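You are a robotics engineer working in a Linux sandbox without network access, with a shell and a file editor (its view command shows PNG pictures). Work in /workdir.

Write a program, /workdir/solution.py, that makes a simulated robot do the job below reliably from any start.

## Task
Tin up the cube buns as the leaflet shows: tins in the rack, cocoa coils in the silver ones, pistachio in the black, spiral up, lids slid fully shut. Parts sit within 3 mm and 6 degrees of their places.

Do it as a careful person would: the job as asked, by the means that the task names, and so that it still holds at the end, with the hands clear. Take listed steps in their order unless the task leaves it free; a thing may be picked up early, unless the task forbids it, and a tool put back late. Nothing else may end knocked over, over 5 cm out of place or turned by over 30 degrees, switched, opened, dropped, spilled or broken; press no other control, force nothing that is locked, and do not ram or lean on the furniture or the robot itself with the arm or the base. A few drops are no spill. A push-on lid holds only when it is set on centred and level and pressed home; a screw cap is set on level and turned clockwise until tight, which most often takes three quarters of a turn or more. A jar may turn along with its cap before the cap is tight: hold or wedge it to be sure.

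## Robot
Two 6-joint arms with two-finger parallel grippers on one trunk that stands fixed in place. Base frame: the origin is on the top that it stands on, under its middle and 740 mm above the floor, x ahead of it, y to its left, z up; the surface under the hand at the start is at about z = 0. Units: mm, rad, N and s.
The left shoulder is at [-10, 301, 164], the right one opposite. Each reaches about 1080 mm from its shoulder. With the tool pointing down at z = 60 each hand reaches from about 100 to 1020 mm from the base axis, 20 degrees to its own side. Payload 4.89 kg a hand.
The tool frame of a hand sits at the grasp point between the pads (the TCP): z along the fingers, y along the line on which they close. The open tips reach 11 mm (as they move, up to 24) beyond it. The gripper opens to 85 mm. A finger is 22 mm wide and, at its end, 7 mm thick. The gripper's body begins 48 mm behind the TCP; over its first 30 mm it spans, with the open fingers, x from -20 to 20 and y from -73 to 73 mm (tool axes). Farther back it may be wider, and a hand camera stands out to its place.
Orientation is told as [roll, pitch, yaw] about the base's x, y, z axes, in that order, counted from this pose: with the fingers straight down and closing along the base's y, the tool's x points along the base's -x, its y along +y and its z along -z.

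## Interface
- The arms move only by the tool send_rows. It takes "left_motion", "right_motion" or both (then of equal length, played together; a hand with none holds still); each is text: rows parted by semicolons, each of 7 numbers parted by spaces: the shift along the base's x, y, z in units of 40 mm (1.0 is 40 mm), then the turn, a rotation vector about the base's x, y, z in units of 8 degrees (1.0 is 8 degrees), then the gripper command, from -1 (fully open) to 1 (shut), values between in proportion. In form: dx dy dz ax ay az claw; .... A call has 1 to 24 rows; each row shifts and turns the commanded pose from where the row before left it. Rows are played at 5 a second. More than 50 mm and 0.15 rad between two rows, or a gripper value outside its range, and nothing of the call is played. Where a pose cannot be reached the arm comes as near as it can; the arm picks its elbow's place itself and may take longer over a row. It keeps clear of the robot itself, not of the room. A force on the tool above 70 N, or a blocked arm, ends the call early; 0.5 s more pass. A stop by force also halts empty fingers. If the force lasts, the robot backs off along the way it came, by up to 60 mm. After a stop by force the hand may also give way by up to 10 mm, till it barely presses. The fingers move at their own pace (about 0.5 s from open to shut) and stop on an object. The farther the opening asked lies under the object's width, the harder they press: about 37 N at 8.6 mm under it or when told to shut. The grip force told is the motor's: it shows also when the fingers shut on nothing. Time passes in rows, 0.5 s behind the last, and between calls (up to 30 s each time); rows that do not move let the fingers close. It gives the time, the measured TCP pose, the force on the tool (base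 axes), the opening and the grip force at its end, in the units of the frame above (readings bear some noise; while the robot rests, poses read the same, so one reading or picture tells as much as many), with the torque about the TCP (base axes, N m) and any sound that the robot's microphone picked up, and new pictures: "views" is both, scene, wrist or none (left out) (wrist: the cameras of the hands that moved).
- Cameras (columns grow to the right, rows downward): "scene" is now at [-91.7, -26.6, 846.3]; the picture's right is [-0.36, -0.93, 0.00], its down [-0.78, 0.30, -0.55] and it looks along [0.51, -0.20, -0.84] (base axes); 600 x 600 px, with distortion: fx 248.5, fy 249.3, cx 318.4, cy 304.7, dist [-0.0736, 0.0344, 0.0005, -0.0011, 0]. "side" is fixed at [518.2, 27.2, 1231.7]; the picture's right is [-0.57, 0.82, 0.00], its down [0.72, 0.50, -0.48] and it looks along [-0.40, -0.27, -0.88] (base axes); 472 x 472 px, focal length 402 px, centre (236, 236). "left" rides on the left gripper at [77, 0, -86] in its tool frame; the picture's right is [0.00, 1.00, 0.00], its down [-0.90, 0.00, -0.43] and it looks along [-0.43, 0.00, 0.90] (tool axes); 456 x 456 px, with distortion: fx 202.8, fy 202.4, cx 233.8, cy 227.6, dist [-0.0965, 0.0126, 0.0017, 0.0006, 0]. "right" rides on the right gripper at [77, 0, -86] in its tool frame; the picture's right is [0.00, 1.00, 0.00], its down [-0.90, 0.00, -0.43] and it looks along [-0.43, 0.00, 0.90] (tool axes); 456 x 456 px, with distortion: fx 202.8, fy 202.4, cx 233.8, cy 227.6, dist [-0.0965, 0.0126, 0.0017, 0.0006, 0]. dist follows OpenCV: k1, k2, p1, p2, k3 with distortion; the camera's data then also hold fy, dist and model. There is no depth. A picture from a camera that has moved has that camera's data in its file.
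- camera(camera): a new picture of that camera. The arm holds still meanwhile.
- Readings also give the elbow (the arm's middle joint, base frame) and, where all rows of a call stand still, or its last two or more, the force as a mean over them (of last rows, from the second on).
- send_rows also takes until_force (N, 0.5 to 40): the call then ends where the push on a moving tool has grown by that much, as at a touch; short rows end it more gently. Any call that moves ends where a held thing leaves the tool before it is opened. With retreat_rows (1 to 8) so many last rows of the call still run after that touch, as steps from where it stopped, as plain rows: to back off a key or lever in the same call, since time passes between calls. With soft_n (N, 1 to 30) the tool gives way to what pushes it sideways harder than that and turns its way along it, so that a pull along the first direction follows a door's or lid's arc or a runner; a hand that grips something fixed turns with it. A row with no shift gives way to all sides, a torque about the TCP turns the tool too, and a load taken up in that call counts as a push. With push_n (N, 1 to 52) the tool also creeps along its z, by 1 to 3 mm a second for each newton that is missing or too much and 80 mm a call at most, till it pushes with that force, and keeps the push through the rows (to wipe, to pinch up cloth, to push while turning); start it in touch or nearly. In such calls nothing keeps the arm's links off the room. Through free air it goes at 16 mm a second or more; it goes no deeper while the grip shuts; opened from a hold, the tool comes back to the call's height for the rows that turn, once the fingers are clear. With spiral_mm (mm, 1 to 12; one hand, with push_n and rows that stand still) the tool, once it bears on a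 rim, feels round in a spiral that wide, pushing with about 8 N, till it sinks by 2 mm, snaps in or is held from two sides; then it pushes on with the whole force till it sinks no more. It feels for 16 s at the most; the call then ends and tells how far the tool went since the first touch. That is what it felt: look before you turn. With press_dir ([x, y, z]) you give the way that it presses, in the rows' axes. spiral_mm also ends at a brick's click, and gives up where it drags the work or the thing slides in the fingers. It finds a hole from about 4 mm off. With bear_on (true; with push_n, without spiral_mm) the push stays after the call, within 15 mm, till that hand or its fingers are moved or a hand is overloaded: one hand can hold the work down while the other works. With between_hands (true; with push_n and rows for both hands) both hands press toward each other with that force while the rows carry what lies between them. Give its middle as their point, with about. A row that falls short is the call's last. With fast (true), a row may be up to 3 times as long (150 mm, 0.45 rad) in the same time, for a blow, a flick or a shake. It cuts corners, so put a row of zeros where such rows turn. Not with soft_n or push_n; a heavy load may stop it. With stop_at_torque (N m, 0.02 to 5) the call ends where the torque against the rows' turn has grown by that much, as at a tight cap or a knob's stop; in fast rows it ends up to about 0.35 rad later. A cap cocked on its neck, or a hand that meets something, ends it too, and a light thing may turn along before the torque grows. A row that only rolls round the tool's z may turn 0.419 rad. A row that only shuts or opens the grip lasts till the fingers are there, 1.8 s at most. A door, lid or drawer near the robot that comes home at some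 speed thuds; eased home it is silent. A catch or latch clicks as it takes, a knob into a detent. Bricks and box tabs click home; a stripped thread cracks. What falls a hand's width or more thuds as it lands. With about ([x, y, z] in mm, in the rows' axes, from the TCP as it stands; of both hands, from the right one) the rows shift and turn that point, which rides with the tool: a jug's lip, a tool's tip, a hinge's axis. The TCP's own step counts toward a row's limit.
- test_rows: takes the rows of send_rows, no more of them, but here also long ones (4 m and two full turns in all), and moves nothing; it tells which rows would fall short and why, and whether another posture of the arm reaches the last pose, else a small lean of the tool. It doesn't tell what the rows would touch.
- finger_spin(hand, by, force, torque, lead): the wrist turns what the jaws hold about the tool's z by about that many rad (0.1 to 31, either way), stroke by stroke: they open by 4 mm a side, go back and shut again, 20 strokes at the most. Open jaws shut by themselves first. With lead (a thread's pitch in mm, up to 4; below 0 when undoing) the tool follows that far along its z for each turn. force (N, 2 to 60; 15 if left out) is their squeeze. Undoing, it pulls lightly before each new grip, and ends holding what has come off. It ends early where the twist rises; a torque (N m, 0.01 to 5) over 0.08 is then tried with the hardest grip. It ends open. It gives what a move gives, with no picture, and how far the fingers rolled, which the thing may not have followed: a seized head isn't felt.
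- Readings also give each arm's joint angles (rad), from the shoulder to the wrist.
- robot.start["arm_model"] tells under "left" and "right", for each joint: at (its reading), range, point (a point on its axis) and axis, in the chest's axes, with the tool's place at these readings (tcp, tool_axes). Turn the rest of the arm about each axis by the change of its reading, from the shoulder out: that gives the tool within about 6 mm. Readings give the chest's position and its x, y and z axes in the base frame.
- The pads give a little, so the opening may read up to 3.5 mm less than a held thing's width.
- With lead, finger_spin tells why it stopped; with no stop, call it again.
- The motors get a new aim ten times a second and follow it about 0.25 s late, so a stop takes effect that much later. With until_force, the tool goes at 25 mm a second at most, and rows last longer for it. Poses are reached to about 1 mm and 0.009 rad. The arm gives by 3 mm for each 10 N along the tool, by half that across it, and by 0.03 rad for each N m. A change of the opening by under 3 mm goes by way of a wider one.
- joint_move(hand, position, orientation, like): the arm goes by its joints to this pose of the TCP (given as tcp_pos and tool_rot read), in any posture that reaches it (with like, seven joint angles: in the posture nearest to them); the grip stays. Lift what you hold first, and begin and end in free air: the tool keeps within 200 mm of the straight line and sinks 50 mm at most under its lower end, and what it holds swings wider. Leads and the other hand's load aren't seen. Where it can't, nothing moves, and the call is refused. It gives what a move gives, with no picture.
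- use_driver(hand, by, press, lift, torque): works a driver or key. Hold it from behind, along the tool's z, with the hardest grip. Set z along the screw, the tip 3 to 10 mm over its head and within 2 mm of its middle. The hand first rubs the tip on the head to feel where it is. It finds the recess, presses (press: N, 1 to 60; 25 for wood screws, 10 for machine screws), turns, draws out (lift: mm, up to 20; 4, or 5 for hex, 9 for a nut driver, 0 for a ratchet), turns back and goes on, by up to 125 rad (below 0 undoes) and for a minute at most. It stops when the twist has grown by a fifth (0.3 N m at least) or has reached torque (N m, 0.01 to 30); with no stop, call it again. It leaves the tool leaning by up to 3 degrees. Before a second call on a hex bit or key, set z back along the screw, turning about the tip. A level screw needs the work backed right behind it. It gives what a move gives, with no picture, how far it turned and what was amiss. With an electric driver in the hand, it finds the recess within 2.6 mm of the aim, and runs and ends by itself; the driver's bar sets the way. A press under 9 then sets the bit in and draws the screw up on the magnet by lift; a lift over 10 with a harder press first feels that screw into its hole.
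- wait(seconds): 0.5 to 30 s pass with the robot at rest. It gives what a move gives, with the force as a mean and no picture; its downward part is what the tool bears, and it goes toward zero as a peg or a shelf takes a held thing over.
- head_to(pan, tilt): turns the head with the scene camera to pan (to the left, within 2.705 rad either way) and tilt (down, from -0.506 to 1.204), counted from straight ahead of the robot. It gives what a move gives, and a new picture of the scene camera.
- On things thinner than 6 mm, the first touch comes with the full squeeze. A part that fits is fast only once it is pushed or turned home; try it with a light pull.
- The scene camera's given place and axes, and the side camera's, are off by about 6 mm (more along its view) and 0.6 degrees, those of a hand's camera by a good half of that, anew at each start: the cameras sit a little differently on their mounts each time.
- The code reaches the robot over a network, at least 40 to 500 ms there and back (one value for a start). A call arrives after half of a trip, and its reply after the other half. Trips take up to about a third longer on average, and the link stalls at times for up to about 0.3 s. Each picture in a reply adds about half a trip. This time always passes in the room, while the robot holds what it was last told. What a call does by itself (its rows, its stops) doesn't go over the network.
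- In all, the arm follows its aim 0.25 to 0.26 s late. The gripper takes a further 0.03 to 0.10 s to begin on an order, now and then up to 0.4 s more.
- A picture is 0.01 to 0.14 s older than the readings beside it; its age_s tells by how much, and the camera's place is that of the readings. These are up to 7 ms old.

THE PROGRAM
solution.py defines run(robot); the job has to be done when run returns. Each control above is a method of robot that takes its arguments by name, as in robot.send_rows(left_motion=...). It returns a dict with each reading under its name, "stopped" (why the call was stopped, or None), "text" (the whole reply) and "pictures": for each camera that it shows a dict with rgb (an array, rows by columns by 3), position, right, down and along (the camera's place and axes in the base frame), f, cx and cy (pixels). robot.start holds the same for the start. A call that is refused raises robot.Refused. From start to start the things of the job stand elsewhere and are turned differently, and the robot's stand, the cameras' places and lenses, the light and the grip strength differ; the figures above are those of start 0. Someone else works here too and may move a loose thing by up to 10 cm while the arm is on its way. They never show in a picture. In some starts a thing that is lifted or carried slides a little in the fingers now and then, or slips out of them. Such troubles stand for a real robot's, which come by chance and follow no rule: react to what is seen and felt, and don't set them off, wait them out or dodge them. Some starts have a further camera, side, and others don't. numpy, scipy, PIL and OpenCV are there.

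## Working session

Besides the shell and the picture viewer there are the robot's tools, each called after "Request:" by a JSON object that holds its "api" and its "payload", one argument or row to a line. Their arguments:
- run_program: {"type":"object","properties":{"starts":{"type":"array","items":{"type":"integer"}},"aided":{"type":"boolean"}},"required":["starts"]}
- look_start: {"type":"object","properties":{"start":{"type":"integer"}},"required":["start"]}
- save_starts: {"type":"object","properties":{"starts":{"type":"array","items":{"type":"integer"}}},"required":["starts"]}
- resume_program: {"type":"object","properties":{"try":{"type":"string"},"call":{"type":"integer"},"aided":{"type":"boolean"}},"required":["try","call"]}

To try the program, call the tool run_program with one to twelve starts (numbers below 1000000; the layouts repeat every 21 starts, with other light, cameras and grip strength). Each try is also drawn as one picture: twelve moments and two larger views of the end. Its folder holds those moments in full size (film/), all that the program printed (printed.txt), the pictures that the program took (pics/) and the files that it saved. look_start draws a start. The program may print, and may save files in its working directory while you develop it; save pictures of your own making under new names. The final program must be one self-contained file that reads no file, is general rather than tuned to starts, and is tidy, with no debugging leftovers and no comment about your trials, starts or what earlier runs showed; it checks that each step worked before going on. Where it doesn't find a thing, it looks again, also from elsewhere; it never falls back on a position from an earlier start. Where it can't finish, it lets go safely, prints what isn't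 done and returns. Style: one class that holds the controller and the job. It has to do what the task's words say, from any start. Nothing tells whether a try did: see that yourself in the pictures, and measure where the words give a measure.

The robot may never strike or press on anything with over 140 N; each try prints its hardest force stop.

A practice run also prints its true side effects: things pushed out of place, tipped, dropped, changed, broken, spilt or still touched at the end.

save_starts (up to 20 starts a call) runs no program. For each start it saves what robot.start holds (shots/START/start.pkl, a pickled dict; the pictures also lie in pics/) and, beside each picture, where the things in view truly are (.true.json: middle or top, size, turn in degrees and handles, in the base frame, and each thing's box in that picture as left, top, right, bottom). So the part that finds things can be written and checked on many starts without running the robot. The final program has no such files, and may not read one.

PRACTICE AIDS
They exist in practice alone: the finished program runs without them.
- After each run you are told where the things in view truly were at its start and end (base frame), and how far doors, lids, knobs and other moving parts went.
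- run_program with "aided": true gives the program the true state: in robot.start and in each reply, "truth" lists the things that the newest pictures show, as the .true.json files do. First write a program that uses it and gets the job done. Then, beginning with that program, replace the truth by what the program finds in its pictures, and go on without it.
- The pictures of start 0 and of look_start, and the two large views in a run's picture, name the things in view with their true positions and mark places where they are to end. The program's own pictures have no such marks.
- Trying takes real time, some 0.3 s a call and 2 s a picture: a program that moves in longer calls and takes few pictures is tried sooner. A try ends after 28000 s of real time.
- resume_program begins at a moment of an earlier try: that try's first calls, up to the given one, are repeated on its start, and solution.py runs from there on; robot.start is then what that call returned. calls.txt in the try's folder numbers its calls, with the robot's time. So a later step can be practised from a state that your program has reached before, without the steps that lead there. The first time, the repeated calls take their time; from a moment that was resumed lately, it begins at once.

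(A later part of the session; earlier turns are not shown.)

```bash
cd /workdir; for d in runs/014_*; do echo == $d; grep -E "STOP|NOW|MOVED|NO PLAN|NUDGED|drag" $d/log.txt | sed 's/stopped in row \([0-9]*\) ([a-z]* hand): the force on the tool changed by as much as was asked; the commanded pose now lies on the row.s line, as far along as the tool got/F\1/; s/; the commanded pose is now the measured one//; s/.size.: [^]]*],//' | cut -c1-150; done
```

```text
== runs/014_start23
249    drag None [4. 4.] [2.8 3.1 0. ] [-0.8, -0.7, 4.3]
251 NUDGED [ 1.  -1.   4.3]
269 STOP stopped in row 3 (right hand): the held thing left the tool [440.8, -122.9, 111.0] []
272 NOW {'name': 'pistachio dough coil', 'centre': [476.0, 20.0, 21.0],  'yaw': -82.0, 'tilt': 90, 'foot_top_z': [-8.0, 50.0]}
302 MOVED coil 56.88585061331157 {'name': 'pistachio dough coil', 'centre': [60.0, 165.0, 14.0],  'yaw': 126.0, 'tilt': 0, 'foot_top_z': [0.0, 27.0]}
343 STOP stopped in row 3 (right hand): the held thing left the tool [89.5, -53.1, 111.2] []
345 NOW {'name': 'cocoa dough coil', 'centre': [91.0, -50.0, 21.0],  'yaw': 123.0, 'tilt': 90, 'foot_top_z': [-7.0, 49.0]}
354 NO PLAN
490 STOP left hand out of reach, approached as far as the arm can [189.1, -433.7, 111.1] ['row 15 (row 15: the arm would meet the other arm; short by 
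492 NOW {'name': 'sliding lid', 'centre': [185.0, -435.0, 13.0],  'yaw': -112.0, 'tilt': 0, 'foot_top_z': [0.0, 25.0]}
493 STOP left hand out of reach, approached as far as the arm can [189.4, -433.7, 113.1] ['row 1 (row 1: the arm would meet the other arm; short by 4.
496 NOW {'name': 'sliding lid', 'centre': [185.0, -435.0, 13.0],  'yaw': -112.0, 'tilt': 0, 'foot_top_z': [0.0, 25.0]}
497 STOP left hand out of reach, approached as far as the arm can [189.4, -433.7, 113.1] ['row 1 (row 1: the arm would meet the other arm; short by 3.
499 NOW {'name': 'sliding lid', 'centre': [185.0, -435.0, 13.0],  'yaw': -112.0, 'tilt': 0, 'foot_top_z': [0.0, 25.0]}
500 STOP left hand out of reach, approached as far as the arm can [189.4, -433.7, 113.1] ['row 1 (row 1: the arm would meet the other arm; short by 3.
503 NOW {'name': 'sliding lid', 'centre': [185.0, -435.0, 13.0],  'yaw': -112.0, 'tilt': 0, 'foot_top_z': [0.0, 25.0]}
504 STOP left hand out of reach, approached as far as the arm can [189.4, -433.7, 113.1] ['row 1 (row 1: the arm would meet the other arm; short by 3.
506 NOW {'name': 'sliding lid', 'centre': [185.0, -435.0, 13.0],  'yaw': -112.0, 'tilt': 0, 'foot_top_z': [0.0, 25.0]}
508 STOP left hand out of reach, approached as far as the arm can [189.4, -433.7, 113.1] ['row 1 (row 1: the arm would meet the other arm; short by 3.
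510 NOW {'name': 'sliding lid', 'centre': [185.0, -435.0, 13.0],  'yaw': -112.0, 'tilt': 0, 'foot_top_z': [0.0, 25.0]}
== runs/014_start24
114 MOVED tin 107.5174404457249 {'name': 'cube tin', 'centre': [115.0, 266.0, 28.0],  'yaw': 53.0, 'tilt': 0, 'foot_top_z': [0.0, 56.0]}
148 MOVED tin 168.5734261382855 {'name': 'cube tin', 'centre': [271.0, -64.0, 31.0],  'yaw': 91.0, 'tilt': 0, 'foot_top_z': [3.0, 59.0]}
154 MOVED tin 118.6001686339442 {'name': 'cube tin', 'centre': [349.0, 320.0, 28.0],  'yaw': -121.0, 'tilt': 0, 'foot_top_z': [0.0, 56.0]}
171 MOVED tin 75.32595834106593 {'name': 'cube tin', 'centre': [274.0, 313.0, 28.0],  'yaw': -120.0, 'tilt': 0, 'foot_top_z': [0.0, 56.0]}
184 STOP stopped in row 3 (right hand): the held thing left the tool [274.9, 312.5, 124.1] []
186 NOW {'name': 'cube tin', 'centre': [274.0, 313.0, 28.0],  'yaw': -120.0, 'tilt': 0, 'foot_top_z': [0.0, 56.0]}
== runs/014_start25
280    drag None [ 2. -2.] [ 1.5 -1.7  0. ] [-0.9, -0.1, 3.3]
282 NUDGED [0.  0.  4.3]
== runs/014_start26
122 MOVED tin 64.6297145282261 {'name': 'cube tin', 'centre': [242.0, 315.0, 28.0],  'yaw': -95.0, 'tilt': 0, 'foot_top_z': [0.0, 56.0]}
133 MOVED tin 18.867962264113206 {'name': 'cube tin', 'centre': [245.0, 206.0, 28.0],  'yaw': -75.0, 'tilt': 0, 'foot_top_z': [0.0, 56.0]}
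143 MOVED tin 91.30169768410661 {'name': 'cube tin', 'centre': [347.0, 187.0, 28.0],  'yaw': 176.0, 'tilt': 0, 'foot_top_z': [0.0, 56.0]}
228 MOVED tin 106.92988356862641 {'name': 'cube tin', 'centre': [73.0, 268.0, 28.0],  'yaw': 20.0, 'tilt': 0, 'foot_top_z': [0.0, 56.0]}
276 MOVED coil 297.4306641891518 {'name': 'pistachio dough coil', 'centre': [395.0, 31.0, 22.0],  'yaw': -55.0, 'tilt': 0, 'foot_top_z': [8.0, 35.0]}
297 MOVED coil 84.86459803710851 {'name': 'pistachio dough coil', 'centre': [428.0, -197.0, 19.0],  'yaw': 145.0, 'tilt': 17, 'foot_top_z': [-3.0, 41.
316 MOVED coil 46.010868281309364 {'name': 'pistachio dough coil', 'centre': [395.0, 31.0, 22.0],  'yaw': -55.0, 'tilt': 0, 'foot_top_z': [8.0, 35.0]}
365    drag None [ 2. -1.] [ 2.3 -1.3 -0.3] [-0.4, 1.2, 4.9]
367 NUDGED [1.  1.  4.3]
405 MOVED coil 139.97856978837868 {'name': 'pistachio dough coil', 'centre': [260.0, -6.0, 21.0],  'yaw': -11.0, 'tilt': 0, 'foot_top_z': [7.0, 34.0]}
413 MOVED coil 76.15773105863909 {'name': 'cocoa dough coil', 'centre': [154.0, -88.0, 14.0],  'yaw': 162.0, 'tilt': 0, 'foot_top_z': [0.0, 28.0]}
445 NO PLAN
454 MOVED lid 41.23105625617661 {'name': 'sliding lid', 'centre': [360.0, -302.0, 13.0],  'yaw': -71.0, 'tilt': 0, 'foot_top_z': [0.0, 25.0]}
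463 MOVED lid 134.5362404707371 {'name': 'sliding lid', 'centre': [44.0, -284.0, 13.0],  'yaw': -158.0, 'tilt': 0, 'foot_top_z': [0.0, 25.0]}
516 MOVED lid 133.24038426843418 {'name': 'sliding lid', 'centre': [423.0, -402.0, 13.0],  'yaw': -4.0, 'tilt': 0, 'foot_top_z': [0.0, 25.0]}
622 MOVED lid 30.4138126514911 {'name': 'sliding lid', 'centre': [256.0, -340.0, 13.0],  'yaw': -92.0, 'tilt': 0, 'foot_top_z': [0.0, 25.0]}
638 STOP stopped in row 1 (left hand): the held thing left the tool [227.5, -338.3, 127.9] []
641 NOW {'name': 'sliding lid', 'centre': [252.0, -337.0, 13.0],  'yaw': -87.0, 'tilt': 0, 'foot_top_z': [0.0, 25.0]}
== runs/014_start28
127 MOVED tin 138.6001443000692 {'name': 'cube tin', 'centre': [92.0, 287.0, 28.0],  'yaw': 50.0, 'tilt': 0, 'foot_top_z': [0.0, 56.0]}
139 MOVED tin 57.245087125446844 {'name': 'cube tin', 'centre': [448.0, 282.0, 28.0],  'yaw': 176.0, 'tilt': 0, 'foot_top_z': [0.0, 56.0]}
148 MOVED tin 77.3692445355388 {'name': 'cube tin', 'centre': [361.0, 410.0, 28.0],  'yaw': -42.0, 'tilt': 0, 'foot_top_z': [0.0, 56.0]}
169 STOP stopped in row 3 (right hand): the held thing left the tool [359.3, 410.6, 123.2] []
172 NOW {'name': 'cube tin', 'centre': [362.0, 411.0, 28.0],  'yaw': -42.0, 'tilt': 0, 'foot_top_z': [0.0, 56.0]}
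209 MOVED tin 81.32035415564789 {'name': 'cube tin', 'centre': [448.0, 282.0, 28.0],  'yaw': 176.0, 'tilt': 0, 'foot_top_z': [0.0, 56.0]}
243 MOVED tin 213.41274563624359 {'name': 'cube tin', 'centre': [260.0, 181.0, 31.0],  'yaw': -90.0, 'tilt': 0, 'foot_top_z': [3.0, 59.0]}
== runs/014_start30
== runs/014_start31
138 MOVED tin 61.09828148156051 {'name': 'cube tin', 'centre': [329.0, 391.0, 28.0],  'yaw': 96.0, 'tilt': 0, 'foot_top_z': [0.0, 56.0]}
138 MOVED tin 34.17601498127012 {'name': 'cube tin', 'centre': [297.0, 403.0, 28.0],  'yaw': 96.0, 'tilt': 0, 'foot_top_z': [0.0, 56.0]}
275    drag None [-3.  1.] [-2.8  0.3  0.1] [0.8, 0.7, 3.4]
277 NUDGED [0.  1.  4.3]
352    drag None [-1.  3.] [-0.9  2.6  0. ] [-1.0, -0.1, 6.2]
355 NUDGED [-0.  -1.   4.3]
516 NO PLAN
== runs/014_start33
272    drag None [-0. -3.] [ 0.3 -1.5  0.2] [0.8, 2.6, 5.6]
274 NUDGED [-1.   0.   4.3]
321    drag None [-2. -2.] [-2.2 -0.9 -0.1] [1.4, 1.4, 2.5]
323 NUDGED [0.  0.  4.3]
363    drag None [-3. -0.] [-2.7  0.5 -0.1] [0.9, -0.4, 3.8]
365 NUDGED [0.  0.  4.3]
558 STOP stopped in row 13 (left hand): the held thing left the tool [228.8, -181.0, 110.1] []
561 NOW {'name': 'sliding lid', 'centre': [190.0, -206.0, 14.0],  'yaw': -72.0, 'tilt': 3, 'foot_top_z': [0.0, 28.0]}
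574 STOP stopped in row 1 (left hand): the held thing left the tool [160.7, -214.7, 125.5] []
577 NOW {'name': 'sliding lid', 'centre': [185.0, -209.0, 14.0],  'yaw': -74.0, 'tilt': 3, 'foot_top_z': [0.0, 28.0]}
== runs/014_start35
== runs/014_start36
111 MOVED tin 136.0036764208968 {'name': 'cube tin', 'centre': [60.0, 270.0, 28.0],  'yaw': 169.0, 'tilt': 0, 'foot_top_z': [0.0, 56.0]}
122 MOVED tin 44.553338819890925 {'name': 'cube tin', 'centre': [426.0, 294.0, 28.0],  'yaw': -37.0, 'tilt': 0, 'foot_top_z': [0.0, 56.0]}
132 MOVED tin 75.28612089887484 {'name': 'cube tin', 'centre': [358.0, 407.0, 28.0],  'yaw': -3.0, 'tilt': 0, 'foot_top_z': [0.0, 56.0]}
216 MOVED tin 220.00227271553356 {'name': 'cube tin', 'centre': [205.0, 361.0, 28.0],  'yaw': 50.0, 'tilt': 0, 'foot_top_z': [0.0, 56.0]}
256 MOVED coil 21.2602916254693 {'name': 'pistachio dough coil', 'centre': [445.0, 0.0, 18.0],  'yaw': -152.0, 'tilt': 14, 'foot_top_z': [-2.0, 38.0]}
276 MOVED coil 33.421549934136806 {'name': 'cocoa dough coil', 'centre': [349.0, -79.0, 22.0],  'yaw': -9.0, 'tilt': 0, 'foot_top_z': [8.0, 36.0]}
321    drag None [-2. -1.] [-1.3 -0.4  0.2] [1.2, -0.8, 4.4]
323 NUDGED [ 2.   1.  11.3]
330    drag None [-1.  2.] [-0.8  1.7  0.3] [0.6, -1.0, 4.7]
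332 NUDGED [-2.   2.  11.3]
338    drag None [-2. -2.] [-1.5 -2.5  0. ] [0.6, -0.3, 4.5]
341 NUDGED [ 2.   1.  11.3]
352 MOVED coil 83.74365647617735 {'name': 'cocoa dough coil', 'centre': [414.0, 201.0, 19.0],  'yaw': 162.0, 'tilt': 19, 'foot_top_z': [-2.0, 41.0]}
391    drag None [-4.  3.] [-3.9  2.7  0.1] [-0.1, -1.8, 5.5]
394 NUDGED [0.  0.  4.3]
404 MOVED coil 51.97114584074513 {'name': 'pistachio dough coil', 'centre': [445.0, 0.0, 18.0],  'yaw': -152.0, 'tilt': 14, 'foot_top_z': [-2.0, 38.0]
441    drag None [-3. -4.] [-2.4 -3.3  0.1] [1.5, 0.9, 5.4]
444 NUDGED [0.  0.  4.3]
450 MOVED coil 183.04371062672436 {'name': 'cocoa dough coil', 'centre': [262.0, 4.0, 28.0],  'yaw': 82.0, 'tilt': 90, 'foot_top_z': [3.0, 53.0]}
450 NO PLAN
460 MOVED lid 104.38869670610895 {'name': 'sliding lid', 'centre': [369.0, -293.0, 13.0],  'yaw': 116.0, 'tilt': 0, 'foot_top_z': [0.0, 25.0]}
477 STOP F2 [397.7, -279.2, 31.0] []
480 NOW {'name': 'sliding lid', 'centre': [368.0, -293.0, 13.0],  'yaw': 116.0, 'tilt': 0, 'foot_top_z': [0.0, 25.0]}
498 STOP the hand fell short [197.1, 183.0, 127.3] []
501 NOW {'name': 'sliding lid', 'centre': [163.0, 183.0, 5.0],  'yaw': -91.0, 'tilt': 165, 'foot_top_z': [-15.0, 25.0]}
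518 STOP the hand fell short [152.6, -43.4, 120.4] []
521 NOW {'name': 'sliding lid', 'centre': [226.0, -195.0, 13.0],  'yaw': -12.0, 'tilt': 0, 'foot_top_z': [0.0, 25.0]}
545 MOVED lid 50.59644256269407 {'name': 'sliding lid', 'centre': [224.0, -312.0, 13.0],  'yaw': 6.0, 'tilt': 0, 'foot_top_z': [0.0, 25.0]}
589 MOVED lid 113.21660655575224 {'name': 'sliding lid', 'centre': [224.0, -312.0, 13.0],  'yaw': 6.0, 'tilt': 0, 'foot_top_z': [0.0, 25.0]}
629 MOVED lid 232.29722340140012 {'name': 'sliding lid', 'centre': [263.0, -83.0, 67.0],  'yaw': -90.0, 'tilt': 0, 'foot_top_z': [54.0, 79.0]}
== runs/014_start38
342    drag None [-2. -2.] [-1.  -1.9 -0.1] [-0.8, 0.5, 5.0]
345 NUDGED [0.  0.  4.3]
440    drag None [ 3. -3.] [ 2.9 -2.   0.2] [-0.5, 0.6, 3.4]
443 NUDGED [ 0.  -1.   4.3]
490    drag None [2. 4.] [ 2.2  4.4 -0.1] [0.5, 0.0, 2.4]
492 NUDGED [-1.   0.   4.3]
== runs/014_start39
192 STOP right hand out of reach, approached as far as the arm can [230.1, 464.5, 132.4] ['row 12 (row 12: joint 3 at its end (1 is at the shoulder); 
194 NOW {'name': 'cube tin', 'centre': [205.0, 452.0, 28.0],  'yaw': -51.0, 'tilt': 0, 'foot_top_z': [0.0, 56.0]}
197 STOP right hand out of reach, approached as far as the arm can [227.8, 464.4, 138.1] ['row 1 (row 1: joint 3 at its end (1 is at the shoulder); sh
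200 NOW {'name': 'cube tin', 'centre': [205.0, 452.0, 28.0],  'yaw': -51.0, 'tilt': 0, 'foot_top_z': [0.0, 56.0]}
202 STOP right hand out of reach, approached as far as the arm can [225.9, 464.7, 139.6] ['row 1 (row 1: joint 3 at its end (1 is at the shoulder); sh
205 NOW {'name': 'cube tin', 'centre': [205.0, 452.0, 28.0],  'yaw': -51.0, 'tilt': 0, 'foot_top_z': [0.0, 56.0]}
208 STOP right hand out of reach, approached as far as the arm can [225.1, 465.0, 139.7] ['row 1 (row 1: joint 3 at its end (1 is at the shoulder); sh
210 NOW {'name': 'cube tin', 'centre': [205.0, 452.0, 28.0],  'yaw': -51.0, 'tilt': 0, 'foot_top_z': [0.0, 56.0]}
213 STOP right hand out of reach, approached as far as the arm can [225.2, 465.0, 140.6] ['row 1 (row 1: joint 3 at its end (1 is at the shoulder); sh
215 NOW {'name': 'cube tin', 'centre': [205.0, 452.0, 28.0],  'yaw': -51.0, 'tilt': 0, 'foot_top_z': [0.0, 56.0]}
218 STOP right hand out of reach, approached as far as the arm can [225.7, 465.3, 139.3] ['row 1 (row 1: joint 3 at its end (1 is at the shoulder); sh
221 NOW {'name': 'cube tin', 'centre': [205.0, 452.0, 28.0],  'yaw': -51.0, 'tilt': 0, 'foot_top_z': [0.0, 56.0]}
```

```bash
cd /workdir; ls -la; wc -l *.py; ls runs
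```

```text
total 3504
drwxr-xr-x  7 agent agent    4096 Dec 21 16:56 .
drwxr-xr-x 22 root  root     4096 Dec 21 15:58 ..
drwxr-xr-x  2 agent agent    4096 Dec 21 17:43 __pycache__
-rw-r--r--  1 agent agent    6947 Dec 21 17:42 aided.py
-rw-r--r--  1 agent agent     176 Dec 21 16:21 cal0.npy
-rw-r--r--  1 agent agent     176 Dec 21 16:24 cal0r.npy
-rw-r--r--  1 agent agent    2623 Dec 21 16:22 devlib.py
-rw-r--r--  1 agent agent    5073 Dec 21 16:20 dims.py
-rw-r--r--  1 agent agent   12087 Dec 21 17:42 job.py
-rw-r--r--  1 agent agent  103679 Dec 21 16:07 lay1.png
-rw-r--r--  1 agent agent   75901 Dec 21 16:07 lay2.png
-rw-r--r--  1 agent agent    1618 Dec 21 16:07 layouts.py
-rw-r--r--  1 agent agent    1086 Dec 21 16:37 mont.py
-rw-r--r--  1 agent agent    9352 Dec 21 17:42 motion.py
drwxr-xr-x  2 agent agent    4096 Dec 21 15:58 pics
drwxr-xr-x 31 agent agent    4096 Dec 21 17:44 runs
drwxr-xr-x 42 agent agent    4096 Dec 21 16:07 shots
-rw-r--r--  1 agent agent     924 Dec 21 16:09 show.py
-rw-r--r--  1 agent agent    6947 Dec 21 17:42 solution.py
drwxr-xr-x  3 agent agent    4096 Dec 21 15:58 start0
-rw-r--r--  1 agent agent     617 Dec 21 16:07 tab.py
-rw-r--r--  1 agent agent  455791 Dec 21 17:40 v.png
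-rw-r--r--  1 agent agent 1539324 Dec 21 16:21 v2.png
-rw-r--r--  1 agent agent 1294276 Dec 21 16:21 v3.png
-rw-r--r--  1 agent agent    1429 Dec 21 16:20 vis.py
  111 aided.py
   43 devlib.py
   89 dims.py
  233 job.py
   29 layouts.py
   21 mont.py
  210 motion.py
   20 show.py
  111 solution.py
   10 tab.py
   24 vis.py
  901 total
002_start1
004_start0
005_start0
006_start0
007_start0
008_start0
009_start0
010_start0
010_start8
011_start0
011_start1
011_start11
011_start8
012_start16
012_start21
012_start3
013_start2
014_start23
014_start24
014_start25
014_start26
014_start28
014_start30
014_start31
014_start33
014_start35
014_start36
014_start38
014_start39
```

```bash
cd /workdir; cat motion.py
```

```text
import numpy as np
import cv2
from scipy.spatial.transform import Rotation as Rot

HANDS = ("left", "right")
SIDE = {"left": 1, "right": -1}
DOWN = np.diag([-1.0, 1.0, -1.0, 1.0])
WRIST, WRIST_OFFSET = 242.0, 133.0
OPEN = 85.0


def at(x=0.0, y=0.0, z=0.0, yaw=0.0):
    c, s = np.cos(np.radians(yaw)), np.sin(np.radians(yaw))
    return np.array([[c, -s, 0, x], [s, c, 0, y], [0, 0, 1, z], [0, 0, 0, 1.0]])


def turned(x=0.0, y=0.0, z=0.0):
    pose = np.eye(4)
    pose[:3, :3] = cv2.Rodrigues(np.radians([x, y, z]).astype(float))[0]
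    return pose


def apply(pose, points):
    return points @ pose[:3, :3].T + pose[:3, 3]


def inverse(pose):
    return np.linalg.inv(pose)


def wrap(angle, period=360.0):
    return (angle + period / 2) % period - period / 2


def split(pose):
    """Lean (a level rotation vector) and yaw of a pose, in degrees."""
    axis = np.cross([0, 0, 1.0], pose[:3, 2])
    size = np.linalg.norm(axis)
    lean = np.degrees(np.arctan2(size, pose[2, 2])) * (axis / size if size > 1e-9 else np.array([1.0, 0, 0]))
    flat = turned(*-lean) @ pose
    return lean, np.degrees(np.arctan2(flat[1, 0], flat[0, 0]))


def between(start, end, share):
    spin = Rot.from_matrix(end[:3, :3] @ start[:3, :3].T).as_rotvec(degrees=True)
    pose = turned(*spin * share) @ start
    pose[:3, 3] = start[:3, 3] + share * (end[:3, 3] - start[:3, 3])
    return pose


def at_height(pose, z):
    return at(z=z - pose[2, 3]) @ pose


def tip_reach(gap):
    return np.interp(gap, [0, 15, 34, 43, 56, 70, 85], [24, 24.6, 23.1, 22.3, 19.9, 16, 10.9])


def box_distance(points, pose, low, high):
    local = apply(inverse(pose), points)
    out = np.maximum(np.array(low) - local, local - np.array(high))
    return np.linalg.norm(np.maximum(out, 0), axis=-1) + np.minimum(out.max(-1), 0)


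def hand_points(gap):
    """Points on the outside of the fingers, the gripper and its camera, in the tool frame."""
    tip = tip_reach(gap)
    fingers = [(x * wide, y * (gap / 2 + thick), tip - back) for x in (-1, 0, 1) for y in (-1, 1)
               for back, wide, thick in ((0, 11, 0), (0, 11, 8), (18, 11, 10), (34, 11, 17), (46, 18, 31), (70, 20, 33))]
    body = [(45 * np.cos(a), 45 * np.sin(a), z) for a in np.arange(8) * np.pi / 4 for z in (-75, -130, -190, -250)]
    camera = [(x, y, z) for x in (60, 100) for y in (-25, 25) for z in (-72, -115)]
    return np.array(fingers + body + camera, float)


class Stopped(Exception):
    pass


class Motion:
    def __init__(self, robot):
        self.robot = robot
        self.read = robot.start
        chest = np.array(robot.start["chest position"][:2])
        self.base = {h: chest + robot.start["arm_model"][h]["point"][0][:2] for h in HANDS}
        self.aim = {h: self.tool(h) for h in HANDS}
        self.gap = {h: OPEN for h in HANDS}
        self.parked = {h: False for h in HANDS}
        self.safe_x = 410.0

    def tool(self, hand):
        pose = at(*self.read[hand + "_tcp_pos"])
        pose[:3, :3] = Rot.from_euler("xyz", self.read[hand + "_tool_rot"]).as_matrix()
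        return pose @ DOWN

    def width(self, hand):
        return self.read[hand + "_gripper_width"]

    def bearing(self, hand, pose):
        """Direction of the arm and distance of its wrist from its base."""
        x, y = apply(pose, np.array([0, 0, -WRIST]))[:2] - self.base[hand]
        radius = np.hypot(x, y)
        return np.degrees(np.arctan2(y, x) + SIDE[hand] * np.arcsin(min(1, WRIST_OFFSET / radius))), radius

    def roll(self, hand, pose):
        return wrap(split(pose @ DOWN)[1] - self.bearing(hand, pose)[0])

    def posed(self, hand, place, lean, roll):
        pose = at(*place) @ turned(*lean)
        return pose @ at(yaw=self.bearing(hand, pose @ DOWN)[0] + roll) @ DOWN

    def rows(self, hand, path, step, turn):
        rows, last = [], self.aim[hand]
        claw = 1 - 2 * self.gap[hand] / OPEN
        for pose in path:
            shift = pose[:3, 3] - last[:3, 3]
            spin = np.degrees(Rot.from_matrix(pose[:3, :3] @ last[:3, :3].T).as_rotvec())
            count = int(max(1, np.ceil(np.linalg.norm(shift) / step), np.ceil(np.linalg.norm(spin) / turn)))
            rows += [" ".join(f"{v:.5f}" for v in (*shift / count / 40, *spin / count / 8, claw))] * count
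            last = pose
        return rows

    def follow(self, hand, path, gap=None, step=48.0, rest=0, touch=None, push=None):
        """Move through the poses; returns why the move ended early, if it did."""
        if gap is not None:
            self.gap[hand] = float(np.clip(gap, 0, OPEN))
        rows = self.rows(hand, list(path) + [path[-1]] * rest, step, 8.3)
        guard = {"until_force": touch} if touch else {"push_n": push} if push else {}
        self.parked[hand] = False
        for first in range(0, len(rows), 24):
            self.read = self.robot.send_rows(**{hand + "_motion": ";".join(rows[first:first + 24])}, **guard)
            why = self.read["stopped"] or next((key for key in self.read if "out of reach" in key), None)
            if why:
                self.aim[hand] = self.tool(hand)
                return why
        off = self.tool(hand)[:3, 3] - path[-1][:3, 3]
        if push or np.linalg.norm(off) > 4.5:
            self.aim[hand] = self.tool(hand)
            return None if push else "the hand fell short"
        self.aim[hand] = between(path[-1], self.tool(hand), 0.25)
        return None

    def go(self, hand, path, **how):
        why = self.follow(hand, path, **how)
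        if why:
            raise Stopped(why)

    def grip(self, hand, gap):
        self.go(hand, [self.aim[hand]], gap=gap, rest=1)
        return self.width(hand)

    def reachable(self, hand, path, margin=8.0):
        """Whether the robot can follow the poses, with some play round the last one."""
        keep = np.unique(np.r_[np.linspace(0, len(path) - 1, 16).round(), np.arange(len(path))[-3:]]).astype(int)
        round_it = [at(x * margin, y * margin, -margin / 2) @ path[-1] for x, y in ((1, 0), (0, 1), (-1, 0), (0, -1))]
        rows = self.rows(hand, [path[i] for i in keep] + round_it, 4000, 180)
        try:
            reply = self.robot.test_rows(**{hand + "_motion": ";".join(rows)})
        except self.robot.Refused:
            return False
        self.note = reply["text"]
        return "fall short" not in reply["text"]

    def track(self, hand, start, end):
        """Way-points in the plane that bend round the arms' bases and the camera's pole."""
        length = np.linalg.norm(end - start)
        along = np.linspace(0, length, int(length / 10) + 2)
        points = np.linspace(start, end, len(along))
        for centre, radius in [(self.base[h], 300 if h == hand else 220) for h in HANDS] + [(np.zeros(2), 190)]:
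            out = points - centre
            far = np.linalg.norm(out, axis=1) + 1e-6
            wanted = np.minimum(radius, np.minimum(far[0] + along, far[-1] + length - along))
            points = centre + out * (np.maximum(far, wanted) / far)[:, None]
        return points

    def route(self, hand, goal, height):
        """Poses from the present aim up to the height, across and down to the goal."""
        start = self.aim[hand]
        first, last = (at_height(p, max(height, p[2, 3])) for p in (start, goal))
        a, b = (at(x=min(0, self.safe_x - p[0, 3]) * (p[2, 3] < 300)) @ p for p in (first, last))
        if np.linalg.norm(first[:2, 3] - last[:2, 3]) < 40 and abs(self.roll(hand, a) - self.roll(hand, b)) < 20:
            return [first, last, goal] if first[2, 3] > start[2, 3] + 1 else [goal]
        points = self.track(hand, a[:2, 3], b[:2, 3])
        along = np.r_[0, np.cumsum(np.linalg.norm(np.diff(points, axis=0), axis=1) + 1e-6)]
        leans, rolls = [split(p @ DOWN)[0] for p in (a, b)], [self.roll(hand, p) for p in (a, b)]
        swing = abs(rolls[1] - rolls[0] + self.bearing(hand, b)[0] - self.bearing(hand, a)[0])
        path = [first, a]
        for t in np.linspace(0, 1, int(max(along[-1] / 44, swing / 7.5)) + 2)[1:]:
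            place = [np.interp(t * along[-1], along, points[:, k]) for k in (0, 1)] + [a[2, 3] + t * (b[2, 3] - a[2, 3])]
            path.append(self.posed(hand, place, leans[0] + t * (leans[1] - leans[0]), rolls[0] + t * (rolls[1] - rolls[0])))
        path += [last, goal]
        return [p for p, q in zip(path, [start] + path) if not np.allclose(p, q, atol=1e-3)] or [goal]

    def swung(self, hand, angle):
        place = self.base[hand] + 380 * np.array([np.cos(np.radians(angle)), SIDE[hand] * np.sin(np.radians(angle))])
        return self.posed(hand, (*place, 330), np.zeros(3), 0)

    def park(self, hand):
        """Swing an arm round to the back, out of the other one's way."""
        if not self.parked[hand]:
            x, y = self.aim[hand][:2, 3] - self.base[hand]
            angle = np.clip(np.degrees(np.arctan2(SIDE[hand] * y, x)), -40, 146)
            arc = [self.swung(hand, a) for a in np.linspace(angle, 146, int((146 - angle) / 7) + 2)]
            self.go(hand, self.route(hand, arc[0], 110) + arc[1:], gap=OPEN)
            self.parked[hand] = True

    def use(self, hand):
        """Park the other arm and bring this one to the front."""
        self.park(HANDS[hand == "left"])
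        if self.parked[hand]:
            self.go(hand, [self.swung(hand, a) for a in np.linspace(146, 0, 22)[1:]])
```

```bash
cd /workdir; cat job.py
```

```text
from motion import *
from types import SimpleNamespace as Record

SLOTS = [at(x, 9, 3) for x in (-132, -44, 44, 132)]
BOXES = {
    "tin": [((-32, -28, 0), (32, 28, 56))],
    "coil": [((-21.5, -15, 0), (21.5, 15, 28)), ((-15, -21.5, 0), (15, 21.5, 28))],
    "lid": [((-35, -31.5, 0), (35, 31.5, 9)), ((-16, -31.5, 0), (16, -28.5, 25))],
    "rack": [((-180, -47, 0), (180, 47, 3)), ((-164, -23, 0), (164, 41, 29))],
    "board": [((-150, -40, 0), (150, 40, 8))],
    "leaflet": [((-210, 0, -150), (210, 297, 0))],
    "pole": [((-50, -48, 0), (48, 48, 55)), ((-110, -27, 92), (73, 27, 112)), ((-60, -25, 0), (15, 25, 500))],
    "base": [((-72, -45, 0), (72, 45, 60)), ((-45, -72, 0), (45, 72, 60)), ((-56, -56, 0), (56, 56, 230))],
}
LEAFLET_SLOPE = 63.1
RIM, FLOOR, LID_FOOT, LID_START = 56.0, 4.0, 51.0, -49.0


class Moved(Exception):
    pass


class Job(Motion):
    def __init__(self, robot):
        super().__init__(robot)
        self.things = [Record(kind="pole", pose=at())] + [Record(kind="base", pose=at(*self.base[h])) for h in HANDS]
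        self.rack = None
        self.active = None

    def parts(self, kind):
        return [t for t in self.things if t.kind == kind]

    def filling(self, kind, slot):
        return next((t for t in self.parts(kind) if t.slot == slot), None)

    def room(self, points, skip):
        """Least distance from the points to anything but the things skipped."""
        least = 99.0
        for thing in self.things:
            if not any(thing is s for s in skip):
                pose = thing.pose @ turned(x=LEAFLET_SLOPE) if thing.kind == "leaflet" else thing.pose
                least = min([least] + [box_distance(points, pose, *box).min() for box in BOXES[thing.kind]])
        return least

    def grips(self, part):
        """Ways to hold a part: the tool's pose on it, the openings round it and a cost."""
        grips = []

        def add(x, y, z, yaws, lean, wide, width, squeeze, cost):
            for yaw in yaws:
                back = 0.6 * tip_reach(width) * np.sin(np.radians(lean))
                grips.append(Record(pose=at(x, y, z, yaw) @ at(x=back) @ DOWN @ turned(y=lean), lean=lean, wide=wide, width=width,
                                    squeeze=squeeze, cost=cost + abs(lean)))

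        def above(tips, width, lean):
            return tips + tip_reach(width) * np.cos(np.radians(lean)) + 11 * abs(np.sin(np.radians(lean)))

        for lean in (0, -15, 15, -30, 30, -45, 45):
            if part.kind == "tin":
                add(0, 0, above(32, 56, lean), (0, 180), lean, 70, 56, 0, 0)
                add(0, 0, above(34, 64, lean), (90, 270), lean, 76, 64, 0, 70)
                for wall in (-27, 27) if abs(lean) < 40 else ():
                    add(0, wall, above(36, 2, lean), (0, 180), lean, 16, 2, 0, 60)
            elif part.kind == "coil":
                add(0, 0, above(17 - abs(lean) / 6, 42, lean), range(0, 360, 30), lean, 58, 42, 36, abs(lean))
            else:
                add(0, -30, above(9.5, 3, lean), (0, 180), lean, 18, 3, 0, 0)
                add(0, 0, above(1.5, 70, lean), (90, 270), lean, 80, 70, 0, 50)
        return grips

    def strain(self, hand, pose, gap, skip):
        """Cost of a tool pose by reach, wrist roll and room; infinite where it won't do."""
        radius, roll = self.bearing(hand, pose)[1], abs(self.roll(hand, pose))
        if not 150 < radius < 905 or roll > 168:
            return np.inf
        room = self.room(apply(pose, hand_points(gap)), skip)
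        if room < 0:
            return np.inf
        return (max(0, 290 - radius) / 3 + max(0, radius - 840) / 3 + max(0, roll - 110) / 4 + roll / 40
                + 4 * max(0, 8 - room) + 0.6 * max(0, 30 - room))

    def seat(self, part, slot):
        """Pose in which a part arrives at its slot, and its equivalent turns."""
        if part.kind == "tin":
            return self.rack.pose @ SLOTS[slot], (0, 180)
        tin = self.filling("tin", slot)
        if part.kind == "coil":
            return tin.pose @ at(z=RIM - 15), range(0, 360, 30)
        return tin.pose @ at(0, LID_START, LID_FOOT), (0,)

    def plans(self, part, slot, hand):
        seat, spins = self.seat(part, slot)
        skip = [part] + [t for t in self.parts("tin") + self.parts("coil") if t.slot == slot]
        plans, known = [], {}
        for grip in self.grips(part):
            pick = part.pose @ grip.pose
            cost = grip.cost + self.strain(hand, pick, grip.wide, [part])
            for spin in spins if np.isfinite(cost) else ():
                place = seat @ at(yaw=spin) @ grip.pose
                key = place.round(1).tobytes()
                if key not in known:
                    known[key] = self.strain(hand, place, grip.width + 8, skip)
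                if np.isfinite(known[key]):
                    plans.append(Record(part=part, slot=slot, hand=hand, grip=grip, spin=spin, pick=pick, place=place,
                                        cost=cost + known[key] + 25 * (hand != self.active)))
        return plans

    def choose(self, kind):
        """The easiest next step of this kind that the robot says it can reach."""
        plans = [plan for part in self.parts(kind) if part.slot is None for slot in range(4)
                 if not self.filling(kind, slot) and part.sort in (None, slot % 2)
                 for hand in HANDS for plan in self.plans(part, slot, hand)]
        plans.sort(key=lambda plan: plan.cost)
        for hand in dict.fromkeys(plan.hand for plan in plans):
            self.use(hand)
            self.active = hand
            known = {}
            for plan in (plan for plan in plans if plan.hand == hand):
                keys = [pose.round(1).tobytes() for pose in (plan.pick, plan.place)]
                if not all(known.get(key, True) for key in keys):
                    continue
                for key, pose in zip(keys, (plan.pick, plan.place)):
                    if key not in known:
                        known[key] = self.reachable(hand, self.route(hand, pose, self.high(plan)))
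                        if not known[key]:
                            self.log("  no", hand, pose[:3, 3].round(), plan.grip.lean, plan.grip.width, self.note[:200])
                            break
                else:
                    return plan
                if len(known) > 80:
                    break
        return None

    def high(self, plan):
        """Height of the tool at which the part in it clears the rack and all in it."""
        return plan.grip.pose[2, 3] + (92 if plan.part.kind == "lid" else 72)

    def settle(self, hand, goal, touch=6):
        """Bring the measured pose, not just the aim, to the goal."""
        why = self.follow(hand, [goal], touch=touch)
        for _ in range(3):
            error = goal @ inverse(self.tool(hand))
            off = np.linalg.norm(goal[:3, 3] - self.tool(hand)[:3, 3])
            self.log("   settle", (goal[:3, 3] - self.tool(hand)[:3, 3]).round(1), np.degrees(Rot.from_matrix(error[:3, :3]).as_rotvec()).round(2), why)
            if why or off < 0.35:
                break
            why = self.follow(hand, [error @ self.aim[hand]], touch=touch)
        return why

    def pick(self, plan):
        hand, part, grip = plan.hand, plan.part, plan.grip
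        self.go(hand, self.route(hand, at_height(plan.pick, self.high(plan)), self.high(plan)), gap=OPEN)
        before = part.pose
        self.sight(hand, part)
        if np.linalg.norm(part.pose[:2, 3] - before[:2, 3]) > 12:
            raise Moved()
        pose = part.pose @ grip.pose
        self.go(hand, [at_height(pose, self.high(plan) - 20)], gap=grip.wide, rest=1)
        self.go(hand, [pose], touch=7)
        self.look(hand, "pre " + part.kind)
        width = self.grip(hand, grip.squeeze)
        self.log("   width", width, self.read[hand + "_grip_force"], self.read[hand + "_contact_force"])
        if abs(width - grip.width) > 2.5:
            self.grip(hand, grip.wide)
            self.go(hand, [at_height(pose, self.high(plan))])
            raise Moved()
        plan.held = inverse(grip.pose)
        self.go(hand, [at_height(pose, self.high(plan))], step=25)
        self.look(hand, "lift " + part.kind)

    def aim_at(self, plan, offset=at()):
        return self.seat(plan.part, plan.slot)[0] @ offset @ at(yaw=plan.spin) @ inverse(plan.held)

    def place_tin(self, plan):
        hand = plan.hand
        self.go(hand, self.route(hand, at_height(self.aim_at(plan), self.high(plan)), self.high(plan)))
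        self.sight_held(plan)
        self.go(hand, [self.aim_at(plan, at(z=60))])
        self.settle(hand, self.aim_at(plan, at(z=33)))
        why = self.follow(hand, [at(z=-37) @ self.aim[hand]], touch=6)
        self.log("   touch", why, (self.tool(hand) @ plan.held)[:3, 3].round(1), self.read[hand + "_contact_force"])
        self.grip(hand, plan.grip.width + 12)
        self.go(hand, [at(z=70) @ self.aim[hand]])
        plan.part.pose = self.seat(plan.part, plan.slot)[0]

    def place_coil(self, plan):
        hand = plan.hand
        self.go(hand, self.route(hand, at_height(self.aim_at(plan), self.high(plan)), self.high(plan)))
        self.sight_held(plan)
        self.settle(hand, self.aim_at(plan, at(z=20)))
        why = self.settle(hand, self.aim_at(plan))
        self.look(hand, "down coil")
        for gap in (40.8, 41.5, 43):
            self.follow(hand, [self.aim[hand]], gap=gap, rest=3)
            self.log("   ease", gap, self.width(hand), self.read[hand + "_grip_force"], self.read["stopped"])
            if self.read[hand + "_grip_force"] < 0.6:
                break
            self.grip(hand, plan.grip.squeeze)
        self.grip(hand, plan.grip.width + 8)
        self.go(hand, [at(z=45) @ self.aim[hand]])
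        plan.part.pose = self.filling("tin", plan.slot).pose @ at(z=FLOOR)

    def place_lid(self, plan):
        hand = plan.hand
        self.go(hand, self.route(hand, at_height(self.aim_at(plan, at(y=20)), self.high(plan)), self.high(plan)))
        self.go(hand, [self.aim_at(plan, at(y=20, z=13)), self.aim_at(plan, at(z=13))], touch=6)
        self.sight_held(plan)
        self.settle(hand, self.aim_at(plan, at(z=4)))
        bias = self.aim[hand] @ inverse(self.aim_at(plan, at(z=4)))
        why = self.follow(hand, [at(z=-9) @ self.aim[hand]], step=1, touch=2.5)
        drop = (self.tool(hand) @ inverse(self.aim_at(plan)))[2, 3]
        drop = self.tool(hand)[2, 3] - self.aim_at(plan)[2, 3]
        self.log("   touch", why, drop, self.read[hand + "_contact_force"])
        for y in (20, 44, 52.5):
            why = self.follow(hand, [bias @ self.aim_at(plan, at(y=y, z=drop + 0.3))], step=4 if y < 50 else 1.5, touch=6 if y < 50 else 9)
            self.log("   slide", why, (inverse(self.filling("tin", plan.slot).pose) @ self.tool(hand) @ plan.held)[:3, 3].round(1), self.read[hand + "_contact_force"])
        self.grip(hand, plan.grip.width + 9)
        self.go(hand, [at(z=50) @ self.aim[hand]])
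        plan.part.pose = self.filling("tin", plan.slot).pose @ at(z=LID_FOOT)

    def nudge(self, hand, coil, tin):
        """Drag a coil to the middle of its tin with the shut fingertips on its top."""
        off = coil.pose[:2, 3] - tin.pose[:2, 3]
        spin = min(range(0, 360, 90), key=lambda a: abs(self.roll(hand, tin.pose @ at(yaw=a) @ DOWN) - self.roll(hand, self.aim[hand])))
        top = at(*off / 2) @ tin.pose @ at(z=FLOOR + 27.5 + tip_reach(0), yaw=spin) @ DOWN
        self.go(hand, self.route(hand, at(z=40) @ top, 100), gap=0, rest=2)
        why = self.follow(hand, [at(z=6) @ top, at(z=-5) @ top], step=10, touch=3)
        self.log("   ntouch", why and why[:20], self.tool(hand)[2, 3] - top[2, 3])
        self.follow(hand, [self.aim[hand]], push=4, rest=3)
        before = self.tool(hand)
        why = self.follow(hand, [at(*-off) @ self.aim[hand]], step=0.7, push=4, rest=1)
        self.log("   drag", why, (-off).round(1), (self.tool(hand) - before)[:3, 3].round(1), self.read[hand + "_contact_force"])
        self.go(hand, [at(z=70) @ self.aim[hand]])
```

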